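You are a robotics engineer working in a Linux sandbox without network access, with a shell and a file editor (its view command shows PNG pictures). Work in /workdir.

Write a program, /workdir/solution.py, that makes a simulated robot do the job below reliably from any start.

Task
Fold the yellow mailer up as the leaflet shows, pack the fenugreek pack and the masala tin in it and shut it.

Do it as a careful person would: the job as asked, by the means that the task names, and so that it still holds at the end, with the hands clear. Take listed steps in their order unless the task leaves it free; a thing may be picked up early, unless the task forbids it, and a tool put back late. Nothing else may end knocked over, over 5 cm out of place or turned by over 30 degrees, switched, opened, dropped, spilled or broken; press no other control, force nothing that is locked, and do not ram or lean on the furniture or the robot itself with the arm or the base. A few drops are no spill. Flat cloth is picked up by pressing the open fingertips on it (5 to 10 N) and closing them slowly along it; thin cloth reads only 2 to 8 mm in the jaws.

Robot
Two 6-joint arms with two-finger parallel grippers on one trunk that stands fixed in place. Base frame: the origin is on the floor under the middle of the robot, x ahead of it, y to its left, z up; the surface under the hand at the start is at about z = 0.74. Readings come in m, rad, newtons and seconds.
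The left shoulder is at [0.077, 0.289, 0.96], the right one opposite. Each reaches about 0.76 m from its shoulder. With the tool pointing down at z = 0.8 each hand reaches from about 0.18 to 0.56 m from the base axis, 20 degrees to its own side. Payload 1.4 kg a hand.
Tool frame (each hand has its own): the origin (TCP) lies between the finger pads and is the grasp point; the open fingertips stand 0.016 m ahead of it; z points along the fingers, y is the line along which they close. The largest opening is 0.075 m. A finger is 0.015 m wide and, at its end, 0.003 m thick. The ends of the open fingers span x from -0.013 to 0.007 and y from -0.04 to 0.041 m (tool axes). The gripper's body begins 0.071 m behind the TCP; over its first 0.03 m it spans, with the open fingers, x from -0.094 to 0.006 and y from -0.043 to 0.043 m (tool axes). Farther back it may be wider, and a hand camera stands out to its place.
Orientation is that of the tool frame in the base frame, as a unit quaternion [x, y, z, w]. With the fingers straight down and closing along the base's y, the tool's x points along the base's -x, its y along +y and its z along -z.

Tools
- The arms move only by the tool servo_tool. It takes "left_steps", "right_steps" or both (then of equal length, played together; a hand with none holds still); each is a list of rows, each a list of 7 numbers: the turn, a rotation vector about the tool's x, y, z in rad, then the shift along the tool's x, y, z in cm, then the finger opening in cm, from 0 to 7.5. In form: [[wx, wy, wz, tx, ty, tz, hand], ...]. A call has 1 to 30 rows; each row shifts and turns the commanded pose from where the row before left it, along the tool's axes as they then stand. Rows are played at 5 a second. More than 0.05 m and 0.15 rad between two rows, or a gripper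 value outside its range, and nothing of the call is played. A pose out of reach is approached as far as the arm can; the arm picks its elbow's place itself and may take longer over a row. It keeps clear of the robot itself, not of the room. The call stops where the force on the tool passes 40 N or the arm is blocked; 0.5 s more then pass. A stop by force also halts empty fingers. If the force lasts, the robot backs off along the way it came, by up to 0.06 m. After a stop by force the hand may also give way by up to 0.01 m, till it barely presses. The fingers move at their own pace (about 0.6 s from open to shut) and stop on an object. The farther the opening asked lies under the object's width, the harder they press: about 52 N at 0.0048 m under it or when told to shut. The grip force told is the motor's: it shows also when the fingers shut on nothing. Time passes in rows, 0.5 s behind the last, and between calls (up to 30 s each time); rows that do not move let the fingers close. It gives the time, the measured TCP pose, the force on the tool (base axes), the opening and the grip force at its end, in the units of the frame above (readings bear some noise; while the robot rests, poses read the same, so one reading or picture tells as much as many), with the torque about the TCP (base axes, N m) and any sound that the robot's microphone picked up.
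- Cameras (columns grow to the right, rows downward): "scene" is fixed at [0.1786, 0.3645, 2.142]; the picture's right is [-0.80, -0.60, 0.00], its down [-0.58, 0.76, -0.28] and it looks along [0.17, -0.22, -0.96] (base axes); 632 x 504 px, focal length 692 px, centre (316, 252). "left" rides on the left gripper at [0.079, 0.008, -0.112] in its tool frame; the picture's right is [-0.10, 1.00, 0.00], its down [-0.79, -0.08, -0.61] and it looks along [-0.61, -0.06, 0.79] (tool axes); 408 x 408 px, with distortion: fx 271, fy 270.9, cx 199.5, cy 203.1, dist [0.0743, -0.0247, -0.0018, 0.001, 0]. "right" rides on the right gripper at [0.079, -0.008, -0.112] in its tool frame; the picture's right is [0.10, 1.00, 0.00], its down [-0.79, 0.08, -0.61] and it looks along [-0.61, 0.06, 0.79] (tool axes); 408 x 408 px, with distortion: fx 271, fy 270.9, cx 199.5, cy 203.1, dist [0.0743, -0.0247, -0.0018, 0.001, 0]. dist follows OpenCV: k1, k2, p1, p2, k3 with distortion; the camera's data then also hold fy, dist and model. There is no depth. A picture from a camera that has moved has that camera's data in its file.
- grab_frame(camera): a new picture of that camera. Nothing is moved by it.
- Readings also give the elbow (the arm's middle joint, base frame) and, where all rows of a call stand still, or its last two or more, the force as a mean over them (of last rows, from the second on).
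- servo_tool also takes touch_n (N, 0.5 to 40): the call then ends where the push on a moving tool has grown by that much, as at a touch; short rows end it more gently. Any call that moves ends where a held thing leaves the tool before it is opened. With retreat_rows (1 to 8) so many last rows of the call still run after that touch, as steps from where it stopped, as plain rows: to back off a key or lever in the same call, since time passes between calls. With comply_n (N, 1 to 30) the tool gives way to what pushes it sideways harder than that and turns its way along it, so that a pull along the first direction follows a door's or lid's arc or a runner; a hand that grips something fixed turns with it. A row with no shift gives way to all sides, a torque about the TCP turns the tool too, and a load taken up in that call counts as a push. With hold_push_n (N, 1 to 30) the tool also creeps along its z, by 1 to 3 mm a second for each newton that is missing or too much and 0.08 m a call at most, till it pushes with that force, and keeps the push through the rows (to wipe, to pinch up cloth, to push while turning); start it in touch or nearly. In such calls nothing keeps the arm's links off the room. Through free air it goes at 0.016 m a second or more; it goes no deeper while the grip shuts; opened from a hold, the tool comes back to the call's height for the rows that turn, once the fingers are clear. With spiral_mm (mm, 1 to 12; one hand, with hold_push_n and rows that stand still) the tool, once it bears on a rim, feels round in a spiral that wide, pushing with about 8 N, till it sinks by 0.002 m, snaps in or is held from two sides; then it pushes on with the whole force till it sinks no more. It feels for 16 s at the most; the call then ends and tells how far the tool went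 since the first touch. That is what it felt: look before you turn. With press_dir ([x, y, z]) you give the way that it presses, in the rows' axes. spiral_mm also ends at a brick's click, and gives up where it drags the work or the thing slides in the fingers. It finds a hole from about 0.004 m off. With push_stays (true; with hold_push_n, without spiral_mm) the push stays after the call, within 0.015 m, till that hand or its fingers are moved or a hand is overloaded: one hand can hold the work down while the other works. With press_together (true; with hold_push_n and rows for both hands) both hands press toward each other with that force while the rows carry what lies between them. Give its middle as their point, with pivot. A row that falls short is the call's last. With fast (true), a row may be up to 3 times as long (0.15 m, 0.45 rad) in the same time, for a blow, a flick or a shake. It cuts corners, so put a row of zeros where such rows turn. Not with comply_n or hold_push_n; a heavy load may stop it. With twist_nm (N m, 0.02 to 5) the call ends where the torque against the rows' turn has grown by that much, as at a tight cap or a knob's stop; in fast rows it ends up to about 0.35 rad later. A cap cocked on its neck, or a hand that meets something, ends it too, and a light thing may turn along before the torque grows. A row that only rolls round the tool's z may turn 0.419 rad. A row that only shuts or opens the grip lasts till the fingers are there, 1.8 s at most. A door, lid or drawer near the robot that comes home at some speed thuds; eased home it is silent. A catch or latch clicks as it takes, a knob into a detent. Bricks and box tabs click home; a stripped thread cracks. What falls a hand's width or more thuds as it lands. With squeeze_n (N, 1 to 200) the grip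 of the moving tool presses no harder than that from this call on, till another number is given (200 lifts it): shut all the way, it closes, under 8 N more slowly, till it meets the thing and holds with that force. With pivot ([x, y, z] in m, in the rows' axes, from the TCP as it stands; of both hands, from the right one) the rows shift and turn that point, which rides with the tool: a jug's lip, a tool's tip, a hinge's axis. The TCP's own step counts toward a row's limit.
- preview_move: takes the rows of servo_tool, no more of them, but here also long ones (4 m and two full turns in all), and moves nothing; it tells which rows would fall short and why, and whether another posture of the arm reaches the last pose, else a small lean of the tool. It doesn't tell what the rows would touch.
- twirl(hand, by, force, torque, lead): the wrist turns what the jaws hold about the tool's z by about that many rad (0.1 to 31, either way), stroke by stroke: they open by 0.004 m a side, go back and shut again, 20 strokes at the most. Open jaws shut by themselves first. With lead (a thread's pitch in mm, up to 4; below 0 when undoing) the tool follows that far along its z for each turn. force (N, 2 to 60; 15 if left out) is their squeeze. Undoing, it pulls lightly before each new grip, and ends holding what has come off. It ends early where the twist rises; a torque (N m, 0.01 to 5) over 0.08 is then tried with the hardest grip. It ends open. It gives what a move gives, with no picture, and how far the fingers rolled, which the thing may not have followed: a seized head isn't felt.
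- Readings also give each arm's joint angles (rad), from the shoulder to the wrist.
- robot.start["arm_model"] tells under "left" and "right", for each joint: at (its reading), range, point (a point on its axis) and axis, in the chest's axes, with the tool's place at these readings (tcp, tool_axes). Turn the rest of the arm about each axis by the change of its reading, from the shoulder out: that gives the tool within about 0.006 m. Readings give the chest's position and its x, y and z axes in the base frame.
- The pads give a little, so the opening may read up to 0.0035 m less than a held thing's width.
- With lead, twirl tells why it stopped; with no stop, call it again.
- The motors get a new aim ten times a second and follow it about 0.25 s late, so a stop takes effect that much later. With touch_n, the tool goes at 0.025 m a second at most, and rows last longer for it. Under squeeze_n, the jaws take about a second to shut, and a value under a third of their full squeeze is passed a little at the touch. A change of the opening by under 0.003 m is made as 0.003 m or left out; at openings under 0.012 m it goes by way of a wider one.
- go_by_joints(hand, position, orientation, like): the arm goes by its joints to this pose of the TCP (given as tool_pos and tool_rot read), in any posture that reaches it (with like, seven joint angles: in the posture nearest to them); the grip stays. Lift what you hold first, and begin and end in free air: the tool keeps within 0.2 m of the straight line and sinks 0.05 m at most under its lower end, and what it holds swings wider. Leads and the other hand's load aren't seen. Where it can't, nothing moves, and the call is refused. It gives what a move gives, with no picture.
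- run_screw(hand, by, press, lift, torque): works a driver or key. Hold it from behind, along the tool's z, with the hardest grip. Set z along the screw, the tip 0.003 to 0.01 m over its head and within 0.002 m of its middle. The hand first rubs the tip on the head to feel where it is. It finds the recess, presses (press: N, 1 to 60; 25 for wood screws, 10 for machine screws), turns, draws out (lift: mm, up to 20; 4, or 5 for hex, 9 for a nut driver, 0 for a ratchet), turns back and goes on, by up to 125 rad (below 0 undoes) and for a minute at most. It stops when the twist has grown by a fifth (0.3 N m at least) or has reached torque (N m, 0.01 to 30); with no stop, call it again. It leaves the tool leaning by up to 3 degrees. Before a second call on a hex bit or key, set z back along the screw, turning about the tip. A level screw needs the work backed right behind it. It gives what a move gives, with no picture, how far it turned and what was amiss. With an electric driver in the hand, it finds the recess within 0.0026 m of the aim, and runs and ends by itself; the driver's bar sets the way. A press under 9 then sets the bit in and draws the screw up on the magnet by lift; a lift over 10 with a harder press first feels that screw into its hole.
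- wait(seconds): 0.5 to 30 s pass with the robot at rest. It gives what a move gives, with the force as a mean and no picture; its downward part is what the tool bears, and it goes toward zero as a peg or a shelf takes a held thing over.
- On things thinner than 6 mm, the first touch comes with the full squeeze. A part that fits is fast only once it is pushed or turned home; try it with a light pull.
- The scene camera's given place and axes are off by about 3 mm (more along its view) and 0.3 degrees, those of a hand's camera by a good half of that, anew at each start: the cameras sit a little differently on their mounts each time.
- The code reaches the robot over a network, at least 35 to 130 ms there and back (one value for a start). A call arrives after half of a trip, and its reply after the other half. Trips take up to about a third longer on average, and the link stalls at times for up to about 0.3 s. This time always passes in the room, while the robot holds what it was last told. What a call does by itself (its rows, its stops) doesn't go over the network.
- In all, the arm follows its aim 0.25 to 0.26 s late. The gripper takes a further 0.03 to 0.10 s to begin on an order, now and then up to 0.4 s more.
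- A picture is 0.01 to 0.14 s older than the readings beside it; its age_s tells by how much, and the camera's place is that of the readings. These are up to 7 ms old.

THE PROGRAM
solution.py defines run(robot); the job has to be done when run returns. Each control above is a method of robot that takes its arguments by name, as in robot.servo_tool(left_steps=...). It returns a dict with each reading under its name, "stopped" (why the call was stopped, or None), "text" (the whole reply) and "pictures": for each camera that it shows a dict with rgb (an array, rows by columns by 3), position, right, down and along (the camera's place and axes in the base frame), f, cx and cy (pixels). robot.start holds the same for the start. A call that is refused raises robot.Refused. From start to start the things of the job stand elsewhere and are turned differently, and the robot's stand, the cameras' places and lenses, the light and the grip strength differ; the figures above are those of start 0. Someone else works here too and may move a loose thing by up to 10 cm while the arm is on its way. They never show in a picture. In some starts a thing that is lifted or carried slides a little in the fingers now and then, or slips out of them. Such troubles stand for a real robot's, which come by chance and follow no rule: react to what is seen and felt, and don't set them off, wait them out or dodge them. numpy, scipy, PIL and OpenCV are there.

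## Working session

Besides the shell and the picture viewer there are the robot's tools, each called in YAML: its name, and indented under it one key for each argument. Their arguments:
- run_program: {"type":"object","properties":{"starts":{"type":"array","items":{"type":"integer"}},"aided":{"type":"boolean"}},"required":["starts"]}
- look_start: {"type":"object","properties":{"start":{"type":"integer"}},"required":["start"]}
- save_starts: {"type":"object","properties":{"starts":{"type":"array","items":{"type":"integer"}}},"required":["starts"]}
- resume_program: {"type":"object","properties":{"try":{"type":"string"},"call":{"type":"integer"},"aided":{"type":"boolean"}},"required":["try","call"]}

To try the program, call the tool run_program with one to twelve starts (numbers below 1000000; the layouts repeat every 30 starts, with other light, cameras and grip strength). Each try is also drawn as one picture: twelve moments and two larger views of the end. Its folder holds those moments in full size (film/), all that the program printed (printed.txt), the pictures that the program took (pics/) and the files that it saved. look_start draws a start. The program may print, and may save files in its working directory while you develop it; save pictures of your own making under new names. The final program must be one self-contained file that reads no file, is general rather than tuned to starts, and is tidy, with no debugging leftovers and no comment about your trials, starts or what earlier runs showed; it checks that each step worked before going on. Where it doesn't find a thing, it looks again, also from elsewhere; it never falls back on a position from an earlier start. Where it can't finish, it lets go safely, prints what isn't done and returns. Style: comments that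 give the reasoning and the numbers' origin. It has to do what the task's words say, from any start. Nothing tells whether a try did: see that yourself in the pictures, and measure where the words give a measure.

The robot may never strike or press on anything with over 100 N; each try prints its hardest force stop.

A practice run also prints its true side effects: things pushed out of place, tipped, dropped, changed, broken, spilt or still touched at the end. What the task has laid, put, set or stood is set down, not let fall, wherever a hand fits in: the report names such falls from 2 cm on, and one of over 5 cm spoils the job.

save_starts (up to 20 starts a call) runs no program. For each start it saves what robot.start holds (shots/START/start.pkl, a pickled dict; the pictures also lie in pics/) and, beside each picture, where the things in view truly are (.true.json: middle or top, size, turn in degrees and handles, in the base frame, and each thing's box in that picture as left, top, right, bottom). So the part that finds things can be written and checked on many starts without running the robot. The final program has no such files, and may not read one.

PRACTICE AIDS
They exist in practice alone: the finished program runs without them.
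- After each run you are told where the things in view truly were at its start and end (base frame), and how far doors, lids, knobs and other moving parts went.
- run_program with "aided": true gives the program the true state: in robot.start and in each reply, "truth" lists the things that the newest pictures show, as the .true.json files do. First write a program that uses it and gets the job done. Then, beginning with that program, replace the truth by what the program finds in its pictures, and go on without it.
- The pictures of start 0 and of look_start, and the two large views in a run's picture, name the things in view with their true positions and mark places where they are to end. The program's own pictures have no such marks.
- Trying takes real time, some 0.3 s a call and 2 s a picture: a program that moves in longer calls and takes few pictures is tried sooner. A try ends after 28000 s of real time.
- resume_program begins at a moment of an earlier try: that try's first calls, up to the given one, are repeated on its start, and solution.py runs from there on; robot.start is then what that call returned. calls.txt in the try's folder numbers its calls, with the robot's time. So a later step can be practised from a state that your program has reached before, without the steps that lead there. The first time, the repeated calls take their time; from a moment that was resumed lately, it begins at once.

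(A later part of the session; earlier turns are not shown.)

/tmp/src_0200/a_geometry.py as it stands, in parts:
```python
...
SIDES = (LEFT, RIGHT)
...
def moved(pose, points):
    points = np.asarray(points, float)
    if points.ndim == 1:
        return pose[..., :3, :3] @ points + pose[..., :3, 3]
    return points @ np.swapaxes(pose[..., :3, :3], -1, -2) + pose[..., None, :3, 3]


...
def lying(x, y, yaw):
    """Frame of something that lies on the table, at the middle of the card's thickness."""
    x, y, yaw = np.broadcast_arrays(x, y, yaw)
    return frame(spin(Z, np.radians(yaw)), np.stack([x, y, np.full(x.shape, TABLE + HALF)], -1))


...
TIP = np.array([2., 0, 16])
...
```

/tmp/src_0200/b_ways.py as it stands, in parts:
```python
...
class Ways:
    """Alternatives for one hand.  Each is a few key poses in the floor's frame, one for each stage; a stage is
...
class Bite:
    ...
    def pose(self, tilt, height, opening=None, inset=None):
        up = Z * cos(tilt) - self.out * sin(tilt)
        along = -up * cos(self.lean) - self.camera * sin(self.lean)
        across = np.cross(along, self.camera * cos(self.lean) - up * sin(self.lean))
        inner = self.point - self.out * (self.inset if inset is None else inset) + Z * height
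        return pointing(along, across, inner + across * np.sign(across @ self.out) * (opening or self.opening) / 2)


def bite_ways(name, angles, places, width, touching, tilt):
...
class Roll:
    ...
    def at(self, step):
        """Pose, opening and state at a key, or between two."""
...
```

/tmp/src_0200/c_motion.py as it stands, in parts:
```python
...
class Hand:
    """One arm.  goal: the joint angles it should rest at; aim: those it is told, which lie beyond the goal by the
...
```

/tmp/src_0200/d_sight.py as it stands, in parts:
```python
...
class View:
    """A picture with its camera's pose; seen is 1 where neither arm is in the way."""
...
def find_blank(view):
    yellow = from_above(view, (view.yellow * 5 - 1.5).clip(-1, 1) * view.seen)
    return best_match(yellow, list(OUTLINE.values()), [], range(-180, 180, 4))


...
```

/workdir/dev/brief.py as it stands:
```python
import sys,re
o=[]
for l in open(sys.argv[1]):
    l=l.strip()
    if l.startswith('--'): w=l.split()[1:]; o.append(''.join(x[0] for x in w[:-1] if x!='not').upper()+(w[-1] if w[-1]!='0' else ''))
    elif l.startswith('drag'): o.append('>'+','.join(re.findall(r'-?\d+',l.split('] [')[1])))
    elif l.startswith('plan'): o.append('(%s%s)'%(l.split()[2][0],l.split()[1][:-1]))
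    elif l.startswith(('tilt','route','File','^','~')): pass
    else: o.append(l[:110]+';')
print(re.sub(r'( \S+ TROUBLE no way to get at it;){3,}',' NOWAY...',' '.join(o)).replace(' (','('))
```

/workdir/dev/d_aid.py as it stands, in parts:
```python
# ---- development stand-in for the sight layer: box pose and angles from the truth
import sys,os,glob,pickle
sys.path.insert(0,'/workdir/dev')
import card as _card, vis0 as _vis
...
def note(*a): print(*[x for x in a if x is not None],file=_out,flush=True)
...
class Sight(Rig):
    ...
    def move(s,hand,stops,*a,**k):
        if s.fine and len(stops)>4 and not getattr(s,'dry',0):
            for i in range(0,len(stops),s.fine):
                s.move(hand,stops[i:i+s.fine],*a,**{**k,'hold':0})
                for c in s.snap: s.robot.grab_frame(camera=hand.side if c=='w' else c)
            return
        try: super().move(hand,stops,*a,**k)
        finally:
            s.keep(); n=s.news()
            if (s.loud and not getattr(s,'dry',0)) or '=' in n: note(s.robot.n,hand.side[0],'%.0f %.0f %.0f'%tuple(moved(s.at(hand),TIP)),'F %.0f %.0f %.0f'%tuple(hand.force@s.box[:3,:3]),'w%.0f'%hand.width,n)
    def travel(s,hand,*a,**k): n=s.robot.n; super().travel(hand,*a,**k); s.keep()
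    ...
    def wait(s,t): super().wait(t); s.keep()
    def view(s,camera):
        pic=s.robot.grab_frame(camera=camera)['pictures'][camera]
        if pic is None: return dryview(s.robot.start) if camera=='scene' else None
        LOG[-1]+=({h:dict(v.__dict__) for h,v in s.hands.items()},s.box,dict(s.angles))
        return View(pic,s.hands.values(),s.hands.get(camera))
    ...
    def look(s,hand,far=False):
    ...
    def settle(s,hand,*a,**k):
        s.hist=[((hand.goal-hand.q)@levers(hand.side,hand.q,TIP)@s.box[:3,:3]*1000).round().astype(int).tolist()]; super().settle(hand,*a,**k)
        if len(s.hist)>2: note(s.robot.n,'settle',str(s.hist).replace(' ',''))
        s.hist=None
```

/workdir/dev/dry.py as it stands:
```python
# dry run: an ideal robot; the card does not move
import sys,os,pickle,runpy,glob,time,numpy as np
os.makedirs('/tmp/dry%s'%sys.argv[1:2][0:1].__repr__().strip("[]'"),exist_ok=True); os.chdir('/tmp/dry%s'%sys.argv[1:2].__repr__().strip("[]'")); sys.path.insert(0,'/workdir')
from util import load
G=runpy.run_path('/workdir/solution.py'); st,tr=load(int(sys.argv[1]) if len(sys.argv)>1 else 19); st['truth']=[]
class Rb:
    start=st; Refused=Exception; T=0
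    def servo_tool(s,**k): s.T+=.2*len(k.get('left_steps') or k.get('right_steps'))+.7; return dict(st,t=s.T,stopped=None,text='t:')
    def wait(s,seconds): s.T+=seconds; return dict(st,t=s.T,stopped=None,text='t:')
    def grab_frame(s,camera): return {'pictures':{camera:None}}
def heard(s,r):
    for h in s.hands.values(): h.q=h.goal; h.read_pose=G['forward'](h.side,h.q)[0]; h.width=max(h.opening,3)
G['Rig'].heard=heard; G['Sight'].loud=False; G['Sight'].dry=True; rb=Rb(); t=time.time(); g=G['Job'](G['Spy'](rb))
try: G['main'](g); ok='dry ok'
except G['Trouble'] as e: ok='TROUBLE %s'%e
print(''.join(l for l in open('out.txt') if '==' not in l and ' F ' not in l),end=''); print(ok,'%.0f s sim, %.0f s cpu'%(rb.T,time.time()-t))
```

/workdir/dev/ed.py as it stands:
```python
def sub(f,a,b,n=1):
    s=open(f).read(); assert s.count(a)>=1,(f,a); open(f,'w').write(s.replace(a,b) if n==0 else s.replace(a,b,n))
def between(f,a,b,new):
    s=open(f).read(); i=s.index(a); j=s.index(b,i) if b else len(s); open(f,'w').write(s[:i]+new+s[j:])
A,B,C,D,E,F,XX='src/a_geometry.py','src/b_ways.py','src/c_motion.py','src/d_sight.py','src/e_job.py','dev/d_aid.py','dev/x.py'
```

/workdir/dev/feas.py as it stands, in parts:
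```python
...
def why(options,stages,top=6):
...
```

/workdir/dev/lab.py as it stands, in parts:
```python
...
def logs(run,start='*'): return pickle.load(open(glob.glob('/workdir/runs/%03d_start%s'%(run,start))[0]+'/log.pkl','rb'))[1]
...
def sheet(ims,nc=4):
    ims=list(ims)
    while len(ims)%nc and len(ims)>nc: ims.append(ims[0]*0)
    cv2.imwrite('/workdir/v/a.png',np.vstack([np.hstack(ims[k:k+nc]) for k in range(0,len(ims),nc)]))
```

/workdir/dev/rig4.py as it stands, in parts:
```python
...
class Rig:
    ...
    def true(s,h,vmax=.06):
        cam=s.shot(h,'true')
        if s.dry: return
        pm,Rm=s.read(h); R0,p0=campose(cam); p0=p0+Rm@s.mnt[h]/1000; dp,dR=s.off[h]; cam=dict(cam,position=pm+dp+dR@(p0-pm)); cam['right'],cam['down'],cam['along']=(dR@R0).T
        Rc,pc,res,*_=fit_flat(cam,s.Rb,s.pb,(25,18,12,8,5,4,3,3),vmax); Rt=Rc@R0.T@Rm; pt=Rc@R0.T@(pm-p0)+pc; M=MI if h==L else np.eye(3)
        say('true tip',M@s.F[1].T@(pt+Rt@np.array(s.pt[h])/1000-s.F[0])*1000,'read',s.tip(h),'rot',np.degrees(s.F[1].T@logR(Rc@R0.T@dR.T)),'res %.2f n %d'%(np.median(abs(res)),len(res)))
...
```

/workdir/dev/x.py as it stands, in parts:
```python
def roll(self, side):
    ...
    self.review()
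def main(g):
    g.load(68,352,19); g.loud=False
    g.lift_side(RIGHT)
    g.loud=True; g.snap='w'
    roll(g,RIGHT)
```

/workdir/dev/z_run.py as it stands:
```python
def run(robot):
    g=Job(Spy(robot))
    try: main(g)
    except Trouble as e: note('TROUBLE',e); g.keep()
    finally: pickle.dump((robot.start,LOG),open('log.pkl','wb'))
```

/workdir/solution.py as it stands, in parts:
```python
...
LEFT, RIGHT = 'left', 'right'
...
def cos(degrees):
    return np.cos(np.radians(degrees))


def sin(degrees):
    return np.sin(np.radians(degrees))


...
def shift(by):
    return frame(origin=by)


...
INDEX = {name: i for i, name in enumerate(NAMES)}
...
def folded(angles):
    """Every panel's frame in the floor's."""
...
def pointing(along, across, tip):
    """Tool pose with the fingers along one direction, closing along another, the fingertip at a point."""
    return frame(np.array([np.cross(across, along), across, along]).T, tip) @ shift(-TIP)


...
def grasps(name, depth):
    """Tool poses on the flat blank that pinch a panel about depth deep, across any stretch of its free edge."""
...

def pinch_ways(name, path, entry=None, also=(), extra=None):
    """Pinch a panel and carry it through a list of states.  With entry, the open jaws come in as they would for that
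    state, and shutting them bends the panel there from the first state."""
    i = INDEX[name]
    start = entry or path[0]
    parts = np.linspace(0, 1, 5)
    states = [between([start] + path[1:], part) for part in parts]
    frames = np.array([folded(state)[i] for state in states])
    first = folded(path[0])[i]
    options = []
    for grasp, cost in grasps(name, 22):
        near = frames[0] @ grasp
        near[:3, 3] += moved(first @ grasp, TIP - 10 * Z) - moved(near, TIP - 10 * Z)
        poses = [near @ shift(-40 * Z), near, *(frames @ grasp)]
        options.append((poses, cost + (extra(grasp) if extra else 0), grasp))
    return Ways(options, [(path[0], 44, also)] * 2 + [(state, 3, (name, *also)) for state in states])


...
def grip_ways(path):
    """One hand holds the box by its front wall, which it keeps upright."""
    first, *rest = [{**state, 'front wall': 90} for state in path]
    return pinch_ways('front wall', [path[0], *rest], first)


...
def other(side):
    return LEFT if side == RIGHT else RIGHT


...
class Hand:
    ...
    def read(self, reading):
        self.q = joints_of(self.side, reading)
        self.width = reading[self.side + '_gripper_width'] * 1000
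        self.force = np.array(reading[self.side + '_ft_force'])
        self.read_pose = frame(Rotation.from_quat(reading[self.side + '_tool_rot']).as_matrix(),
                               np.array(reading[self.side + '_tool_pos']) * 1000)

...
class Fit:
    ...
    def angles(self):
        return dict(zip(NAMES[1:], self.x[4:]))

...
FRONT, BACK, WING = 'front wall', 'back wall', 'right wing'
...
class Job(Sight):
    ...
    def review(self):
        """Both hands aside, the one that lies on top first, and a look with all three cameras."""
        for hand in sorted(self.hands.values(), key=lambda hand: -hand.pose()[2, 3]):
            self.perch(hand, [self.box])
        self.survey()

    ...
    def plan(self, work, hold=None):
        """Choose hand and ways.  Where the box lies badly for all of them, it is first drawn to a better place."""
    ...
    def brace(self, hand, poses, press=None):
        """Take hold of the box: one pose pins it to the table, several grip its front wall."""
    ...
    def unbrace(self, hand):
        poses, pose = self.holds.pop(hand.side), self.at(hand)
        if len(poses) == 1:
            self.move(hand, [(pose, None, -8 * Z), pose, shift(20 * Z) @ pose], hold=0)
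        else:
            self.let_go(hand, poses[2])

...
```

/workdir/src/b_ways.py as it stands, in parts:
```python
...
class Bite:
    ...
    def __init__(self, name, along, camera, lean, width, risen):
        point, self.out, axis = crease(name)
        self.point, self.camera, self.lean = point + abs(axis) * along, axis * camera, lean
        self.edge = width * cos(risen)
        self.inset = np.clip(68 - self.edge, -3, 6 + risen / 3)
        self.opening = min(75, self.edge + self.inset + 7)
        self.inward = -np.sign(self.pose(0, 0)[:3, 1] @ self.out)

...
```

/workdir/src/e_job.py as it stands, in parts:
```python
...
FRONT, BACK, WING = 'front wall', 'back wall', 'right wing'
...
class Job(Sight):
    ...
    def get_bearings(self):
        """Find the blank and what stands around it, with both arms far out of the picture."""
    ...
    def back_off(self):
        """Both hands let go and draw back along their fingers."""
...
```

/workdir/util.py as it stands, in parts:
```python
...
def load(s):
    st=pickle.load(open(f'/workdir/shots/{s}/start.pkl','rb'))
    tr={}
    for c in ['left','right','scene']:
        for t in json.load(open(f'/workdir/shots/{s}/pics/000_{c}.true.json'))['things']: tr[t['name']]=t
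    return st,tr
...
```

```bash
cd /workdir; python3 - <<'E'
exec(open('dev/ed.py').read())
sub(B,'''def pinch_ways(name, path, entry=None, also=(), extra=None):''','''def deep_grasps(side):
    s = 1 if side == RIGHT else -1
    for v in (-12, 0, 12):
        for angle in (0, 10, 20, 30, 40):
            for across in (Z, -Z):
                yield pointing(np.array([-s * cos(angle), sin(angle), 0]), across, (s * 164.5, v, 0)), angle / 100 + abs(v) / 60


def pinch_ways(name, path, entry=None, also=(), holds=None, depth=22):''')
sub(B,"for grasp, cost in grasps(name, 22):","for grasp, cost in holds or grasps(name, depth):")
sub(B,"near @ shift(-40 * Z), near, *(frames @ grasp)]","near @ shift(-(depth + 18) * Z), near, *(frames @ grasp)]")
sub(B,"cost + (extra(grasp) if extra else 0), grasp","cost, grasp")
sub(XX,"def main(g):",'''def crack(self,side):
    outer, top, inner = (side + part for part in (' outer wall', ' wall top', ' inner wall'))
    ears = {f'{side} {end} ear': 92 for end in ('front', 'back')}
    entry={**self.angles,FRONT:90,outer:min(85,self.angle(outer,top,inner)),top:0,inner:0}
    path=[dict(self.angles),{**entry,**ears,outer:92,top:8},{**entry,**ears,outer:92,top:45}]
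    work=pinch_ways(inner,path,entry,(outer,top,*ears),list(deep_grasps(side)),70)
    hold=grip_ways(path)
    hand,i,j=self.plan(work,hold); helper=self.hands[other(hand.side)]
    self.brace(helper,hold.poses[j])
    self.travel(hand, self.box @ work.poses[i, 0], 44)
    self.look(hand)
    self.move(hand,[work.poses[i,1]],step=15,hold=1)
    self.move(hand,[(work.poses[i,1],16),(work.poses[i,2],10)],step=5); self.settle(hand)
    self.move(hand,[(work.poses[i,2],0)],hold=4,squeeze_n=200); self.view(hand.side)
    parts = np.linspace(0, 1, 13)
    arc = [folded(between([entry] + path[1:], part))[INDEX[inner]] @ work.details[i] for part in parts]
    self.fine=2
    self.move(hand, [(pose, 0, -6 * Z) for pose in arc[1:]], step=14)
    self.fine=0; self.wait(3)
    self.move(hand, [(pose, 0) for pose in arc[3:][::-1]])
    self.move(hand, [(arc[3],44)]*4+[arc[3]@shift(-88*Z)],hold=0)
    self.unbrace(helper); self.review()
def main(g):''')
sub(XX,"    roll(g,RIGHT)","    if getattr(g,'dry',0): g.angles['right outer wall']=44; g.robot.ang.update(g.angles)\n    crack(g,RIGHT)\n    if g.angle('right wall top')>4 or getattr(g,'dry',0): roll(g,RIGHT)")
E
cat src/a_*.py src/b_*.py src/c_*.py src/d_*.py dev/d_aid.py src/e_*.py dev/z_run.py dev/x.py > solution.py;  timeout 200 python3 dev/dry.py 19 | tail
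```

```text
plan 1.62 right room 11 [-80 -30 2 h-62 l15,-10] [215 43 16 h-106 l25,-30]
TROUBLE the card leaves no room for the hand 45 s sim, 2 s cpu
```

```bash
cd /workdir; cat > dev/f1.py <<'E'
exec(open('/workdir/dev/feas.py').read().split("if __name__")[0]); exec('def why'+open('/workdir/dev/feas.py').read().split('def why')[1])
FW,BW='front wall','back wall'
A={FW:68,BW:64,'left front ear':77,'left back ear':77,'right front ear':81,'right back ear':82,'right inner wall':26,'left inner wall':32,'right outer wall':45,'right wing':18}
O=[]
f=Ways.__init__
def init(self,*a):
    O[:]=a[:2]; f(self,*a)
Ways.__init__=init
side=RIGHT
outer, top, inner = (side + part for part in (' outer wall', ' wall top', ' inner wall'))
ears = {f'{side} {end} ear': 92 for end in ('front', 'back')}
entry={**A,FW:90,outer:72,top:0,inner:0}
path=[A,{**entry,**ears,outer:92,top:8},{**entry,**ears,outer:92,top:45}]
try: pinch_ways(inner,path,entry,(outer,top,*ears),list(deep_grasps(side)),70)
except Trouble: pass
print(len(O[0])); why(*O,top=12)
E
python3 dev/f1.py; python3 - <<'E'
import sys; sys.path.insert(0,'/workdir/dev')
from lab import *
L=logs(70); ims=[l[3]['pictures'][l[1]]['rgb'][...,::-1] for l in L if l[1]=='right']
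print(len(ims)); sheet(ims[-12:])
E
```

```text
30
   19 1b:riw 1b:riw 1b:riw 1b:riw 1b:riw 1b:riw [164. -12.] dir 180 cam -90
   19 1b:riw 1b:riw 1b:riw 1b:riw 1b:riw 1b:riw [164. -12.] dir 180 cam 90
   19 1b:riw 1b:riw 1b:riw 1b:riw 1b:riw 1b:riw [164.   0.] dir 180 cam -90
   19 1b:riw 1b:riw 1b:riw 1b:riw 1b:riw 1b:riw [164.   0.] dir 180 cam 90
   19 1b:riw 1b:riw 1b:riw 1b:riw 1b:riw 1b:riw [164.  12.] dir 180 cam 90
   19 -1b:riw -1b:riw -1b:riw -1b:riw -1b:riw -1b:riw [164.  12.] dir 170 cam -100
   19 -1b:riw -1b:riw -1b:riw -1b:riw -1b:riw -1b:riw [164. -12.] dir 170 cam -100
   19 -1b:riw -1b:riw -1b:riw -1b:riw -1b:riw -1b:riw [164.   0.] dir 170 cam -100
   19 -2b:riw -2b:riw -2b:riw -2b:riw -2b:riw -4f:fw [164. -12.] dir 140 cam 50
   19 -4b:riw -4b:riw -4b:riw -4b:riw -4b:riw -4b:riw [164.   0.] dir 160 cam -110
   19 -5b:riw -5b:riw -5b:riw -5b:riw -5b:riw -5b:riw [164. -12.] dir 160 cam -110
   19 -5b:riw -5b:riw -5b:riw -5b:riw -5b:riw -5b:riw [164.  12.] dir 160 cam -110
21
```

View /workdir/v/a.png

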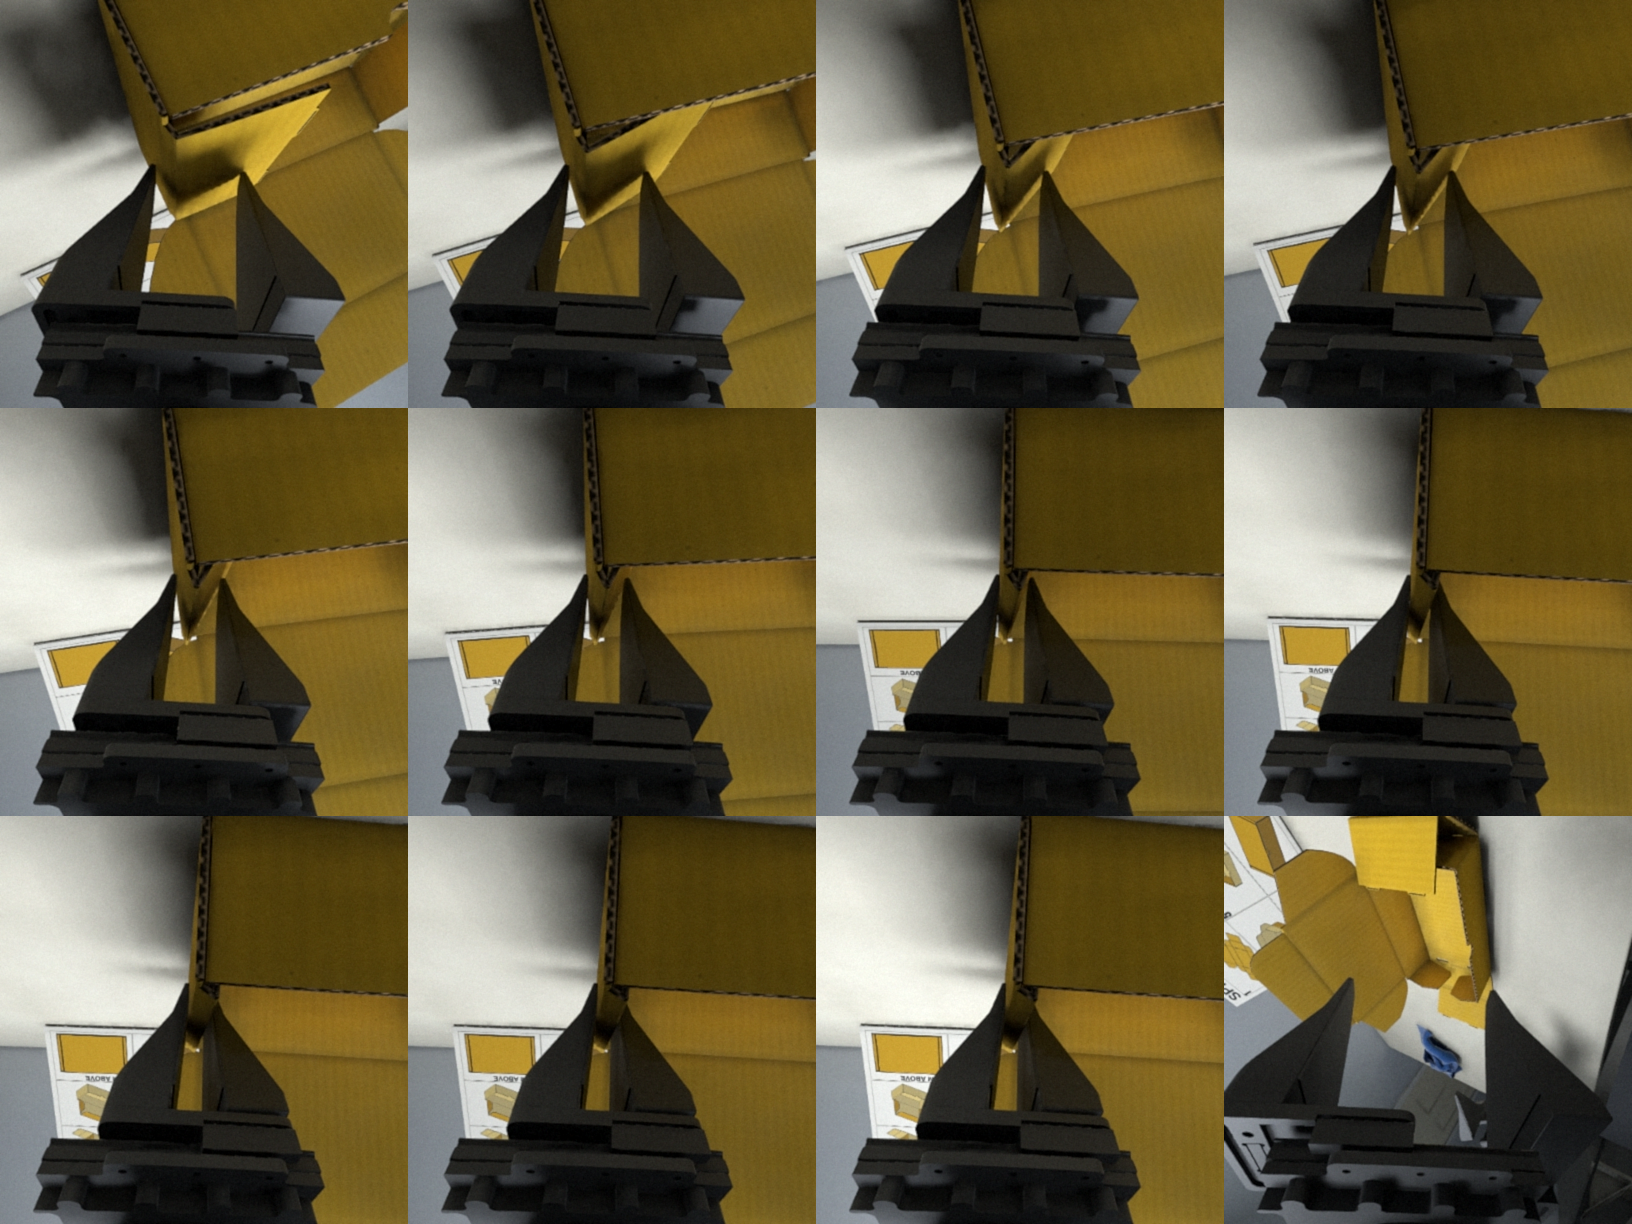

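```bash
cd /workdir; cp dev/x.py dev/x_roll.py; python3 - <<'E'
exec(open('dev/ed.py').read())
sub(B,'''        self.inset = np.clip(68 - self.edge, -3, 6 + risen / 3)
        self.opening = min(75, self.edge + self.inset + 7)''','''        self.inset = np.clip(69 - self.edge, 5, 13)
        self.opening = min(75, self.edge + self.inset + 7)''')
open(F,'a').write('''def which(g):
    from util import load
    p=[t for t in g.robot.start['truth'] if t['name']=='yellow mailer'][0]['centre'] if g.robot.start['truth'] else None
    return int(sys.argv[1]) if p is None else min(range(30),key=lambda s:min([np.linalg.norm(np.subtract(t['centre'],p)) for t in __import__('json').load(open(glob.glob('/workdir/shots/%d/pics/*scene.true.json'%s)[0]))['things'] if t['name']=='yellow mailer']+[9]))
''')
open(XX,'w').write('''def bite(self, name, places, width, touching, press_n, squeezes, least, slack):
    ways = bite_ways(name, self.angles, places, width, touching, 42)
    hand, i, _ = self.plan(ways)
    bite, most = ways.details[i], 42
    self.travel(hand, self.box @ bite.pose(-2.3, 25), bite.opening)
    self.look(hand)
    press=-press_n*Z; point = TIP + Y * bite.inward * 11
    for again in range(4):
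        self.move(hand, [bite.pose(-2.3, 9)], step=20)
        self.settle(hand)
        down = bite.pose(-2.3, 2.5)
        self.move(hand, [down, (down, None, -3 * Z)], point, hold=1)
        self.move(hand, [(bite.pose(-2.3, 4), None, press / 2), (bite.pose(-2.3, 4), None, press)], point, hold=0)
        self.move(hand, [(bite.pose(-2.3, 4), bite.edge - 5, press)], point, squeeze_n=8)
        w=hand.width; note(' engaged %.1f inset %.1f'%(w,(bite.point - moved(self.at(hand), TIP + Y * bite.inward * w / 2)) @ bite.out),'F',hand.force@self.box[:3,:3])
        if w>=least: break
        self.move(hand, [(bite.pose(-2.3, 4), None, press / 3),(bite.pose(-2.3, 14),bite.opening)],point,hold=0,squeeze_n=200)
        bite.inset+= -3 if w<bite.edge-3 else least+2-w
    else: return
    shut = hand.width + 1
    point = TIP + Y * bite.inward * shut / 2
    inset = (bite.point - moved(self.at(hand), point)) @ bite.out
    o=[]
    for tilt in (5,10,14,18,22,26,30,36,42,50):
        self.move(hand, [(bite.pose(tilt, 3.5, shut, inset), w-(slack if tilt<37 else 12), press)], point, swing=0.03, hold=0, squeeze_n=squeezes[0] if tilt<6 else squeezes[1] if tilt<37 else 9)
        o.append('%d:w%.1f/%s/F%.0f'%(tilt,hand.width,','.join('%.0f'%self.robot.ang.get(n,0) for n in touching),hand.force[2]))
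        if tilt in (10,22): self.view(hand.side)
    note(*o); most=50
    self.move(hand, [(bite.pose(most, 4, shut, inset), 75, -5 * Z)], point, hold=3)
    self.move(hand, [bite.pose(most, 4, shut, inset), bite.pose(0.7 * most, 25, shut, inset + 4), bite.pose(10, 65)], point)
    self.review()
def main(g):
    g.loud=False; g.quiet=True; s=which(g); k=[0,5,10,21,3,8].index(s)
    g.get_bearings()
    if getattr(g,'dry',0): g.box=lying(*find_blank(View(g.robot.start['pictures']['scene'],[Hand(h,g.robot.start) for h in SIDES]))[1])
    def do(name,*a):
        note('--',name,a[3:])
        try: bite(g,name,*a)
        except Trouble as e: note('TROUBLE',e); g.back_off()
        if getattr(g,'dry',0): g.angles[name]=25; g.robot.ang.update(g.angles)
    for side in SIDES: do(side+' wall top',(-8,8),68.7,(side+' wall top',side+' inner wall'),(18,22)[k%2],((8,9),(9,12),(9,15))[k%3],70.5,3.5)
    for m in range(2):
        if g.angle(WING)<12: do(WING,(203,),54,(WING,),(16,22)[(k+m)%2],((9,9),(9,13),(9,18))[(k+m)%3],58,(4,12)[(k//3+m)%2])
    for m in range(2):
        if g.angle(FRONT)<12: do(FRONT,(-60,-35,35,60),63,(FRONT,),(16,22)[(k+m)%2],((9,13),(9,17),(12,22))[(k+m)%3],66,(4,12)[(k//3+m)%2])
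''')
sub(F,"or '=' in n: note(","or ('=' in n and not getattr(s,'quiet',0)): note(")
sub(F,"import sys,os,glob,pickle\n","import sys,os,glob,pickle; sys.path.insert(0,'/workdir')\n")
E
ls shots/0 shots/0/pics; head -c 600 shots/0/pics/*scene.true.json; cat util.py | head -30
```

```text
shots/0:
pics
start.pkl

shots/0/pics:
000_left.json
000_left.png
000_left.true.json
000_right.json
000_right.png
000_right.true.json
000_scene.json
000_scene.png
000_scene.true.json
{"time_s": 0.0, "things": [{"name": "yellow mailer", "centre": [0.398, 0.166, 0.741], "size": [0.206, 0.123, 0.003], "yaw": -63.0, "tilt": 0, "foot_top_z": [0.74, 0.743], "box": [251, 253, 321, 360]}, {"name": "fenugreek pack", "centre": [0.498, -0.222, 0.758], "size": [0.11, 0.054, 0.018], "yaw": -40.0, "tilt": 0, "foot_top_z": [0.749, 0.767], "box": [345, 111, 382, 164]}, {"name": "yellow mailer inside", "top": [0.402, 0.168, 0.743], "size": [0.162, 0.096], "yaw": -63.0}, {"name": "masala tin", "centre": [0.438, -0.294, 0.758], "size": [0.085, 0.052, 0.018], "yaw": -40.0, "tilt": 0, "foot_toimport json,pickle,cv2,numpy as np
def load(s):
    st=pickle.load(open(f'/workdir/shots/{s}/start.pkl','rb'))
    tr={}
    for c in ['left','right','scene']:
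        for t in json.load(open(f'/workdir/shots/{s}/pics/000_{c}.true.json'))['things']: tr[t['name']]=t
    return st,tr
def project(cam,P):
    P=np.asarray(P,float); d=P-np.array(cam['position'])
    x=d@np.array(cam['right']); y=d@np.array(cam['down']); z=d@np.array(cam['along'])
    x=x/z;y=y/z
    if cam.get('dist') is not None:
        k1,k2,p1,p2,k3=cam['dist']; r2=x*x+y*y
        g=1+k1*r2+k2*r2*r2+k3*r2**3
        x,y=x*g+2*p1*x*y+p2*(r2+2*x*x), y*g+p1*(r2+2*y*y)+2*p2*x*y
    return np.stack([cam['f']*x+cam['cx'],cam.get('fy',cam['f'])*y+cam['cy']],-1)
def boxframe(tr):
    a=np.array(tr['yellow mailer left inner wall']['pivot'])-np.array(tr['yellow mailer right inner wall']['pivot']) if 'yellow mailer left inner wall' in tr and 'yellow mailer right inner wall' in tr else None
    yaw=np.radians(tr['yellow mailer']['yaw']) if a is None else np.arctan2(-a[1],-a[0])
    c=np.array(tr['yellow mailer']['centre'])
    return c,yaw
def rectify(cam,c,yaw,z,xr=(-.27,.27),yr=(-.16,.34),res=0.0005,rgb=None):
    u=np.arange(xr[0],xr[1],res); v=np.arange(yr[1],yr[0],-res)
    U,V=np.meshgrid(u,v)
    P=np.stack([c[0]+U*np.cos(yaw)-V*np.sin(yaw),c[1]+U*np.sin(yaw)+V*np.cos(yaw),U*0+z],-1)
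    q=project(cam,P).astype(np.float32)
    return cv2.remap(cam['rgb'] if rgb is None else rgb,q[...,0],q[...,1],cv2.INTER_CUBIC)
```

```bash
cd /workdir; ls; wc -l src/*.py dev/*.py; cat mk.sh dd.sh o.sh
```

```text
dd.sh
dev
mk.sh
o.sh
pics
runs
shots
solution.py
src
start0
util.py
v
   297 src/a_geometry.py
   304 src/b_ways.py
   240 src/c_motion.py
   338 src/d_sight.py
   352 src/e_job.py
    39 dev/base0.py
    10 dev/brief.py
    19 dev/cal.py
    96 dev/card.py
   105 dev/d_aid.py
    16 dev/dry.py
    26 dev/e1.py
     9 dev/e2.py
    20 dev/e3.py
     5 dev/ed.py
    16 dev/f1.py
    43 dev/feas.py
    29 dev/fita.py
    30 dev/fitc.py
    24 dev/fitc2.py
    13 dev/fitc3.py
    14 dev/fitk.py
   140 dev/geo.py
    36 dev/kin0.py
    26 dev/lab.py
    14 dev/lay.py
    22 dev/maps.py
    19 dev/ov.py
    28 dev/prim.py
    67 dev/rig1.py
    93 dev/rig2.py
   110 dev/rig3.py
   159 dev/rig4.py
   170 dev/rig5.py
    23 dev/show.py
    14 dev/t.py
    11 dev/top.py
    59 dev/vis0.py
    45 dev/x.py
    16 dev/x_main.py
    63 dev/x_roll.py
     5 dev/z_run.py
  3165 total
cd /workdir; cat src/a_*.py src/b_*.py src/c_*.py src/d_*.py dev/d_aid.py src/e_*.py dev/z_run.py dev/x.py > solution.py; python3 dev/dry.py "$@" 2>&1 | grep -v '^ *[~^]' | tail -n ${N:-14}
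cd /workdir; cat src/a_*.py src/b_*.py src/c_*.py src/d_*.py dev/d_aid.py src/e_*.py dev/z_run.py dev/x.py > solution.py
export OMP_NUM_THREADS=1 OPENBLAS_NUM_THREADS=1
echo "$@" | tr ' ' '\n' | xargs -P2 -I{} sh -c 'python3 dev/dry.py {} > /tmp/dry_{}.txt 2>&1'
for s in "$@"; do echo "#$s $(python3 dev/brief.py /tmp/dry_$s.txt)"; done
cat $(ls -d /workdir/runs/*|tail -1)/out.txt
```

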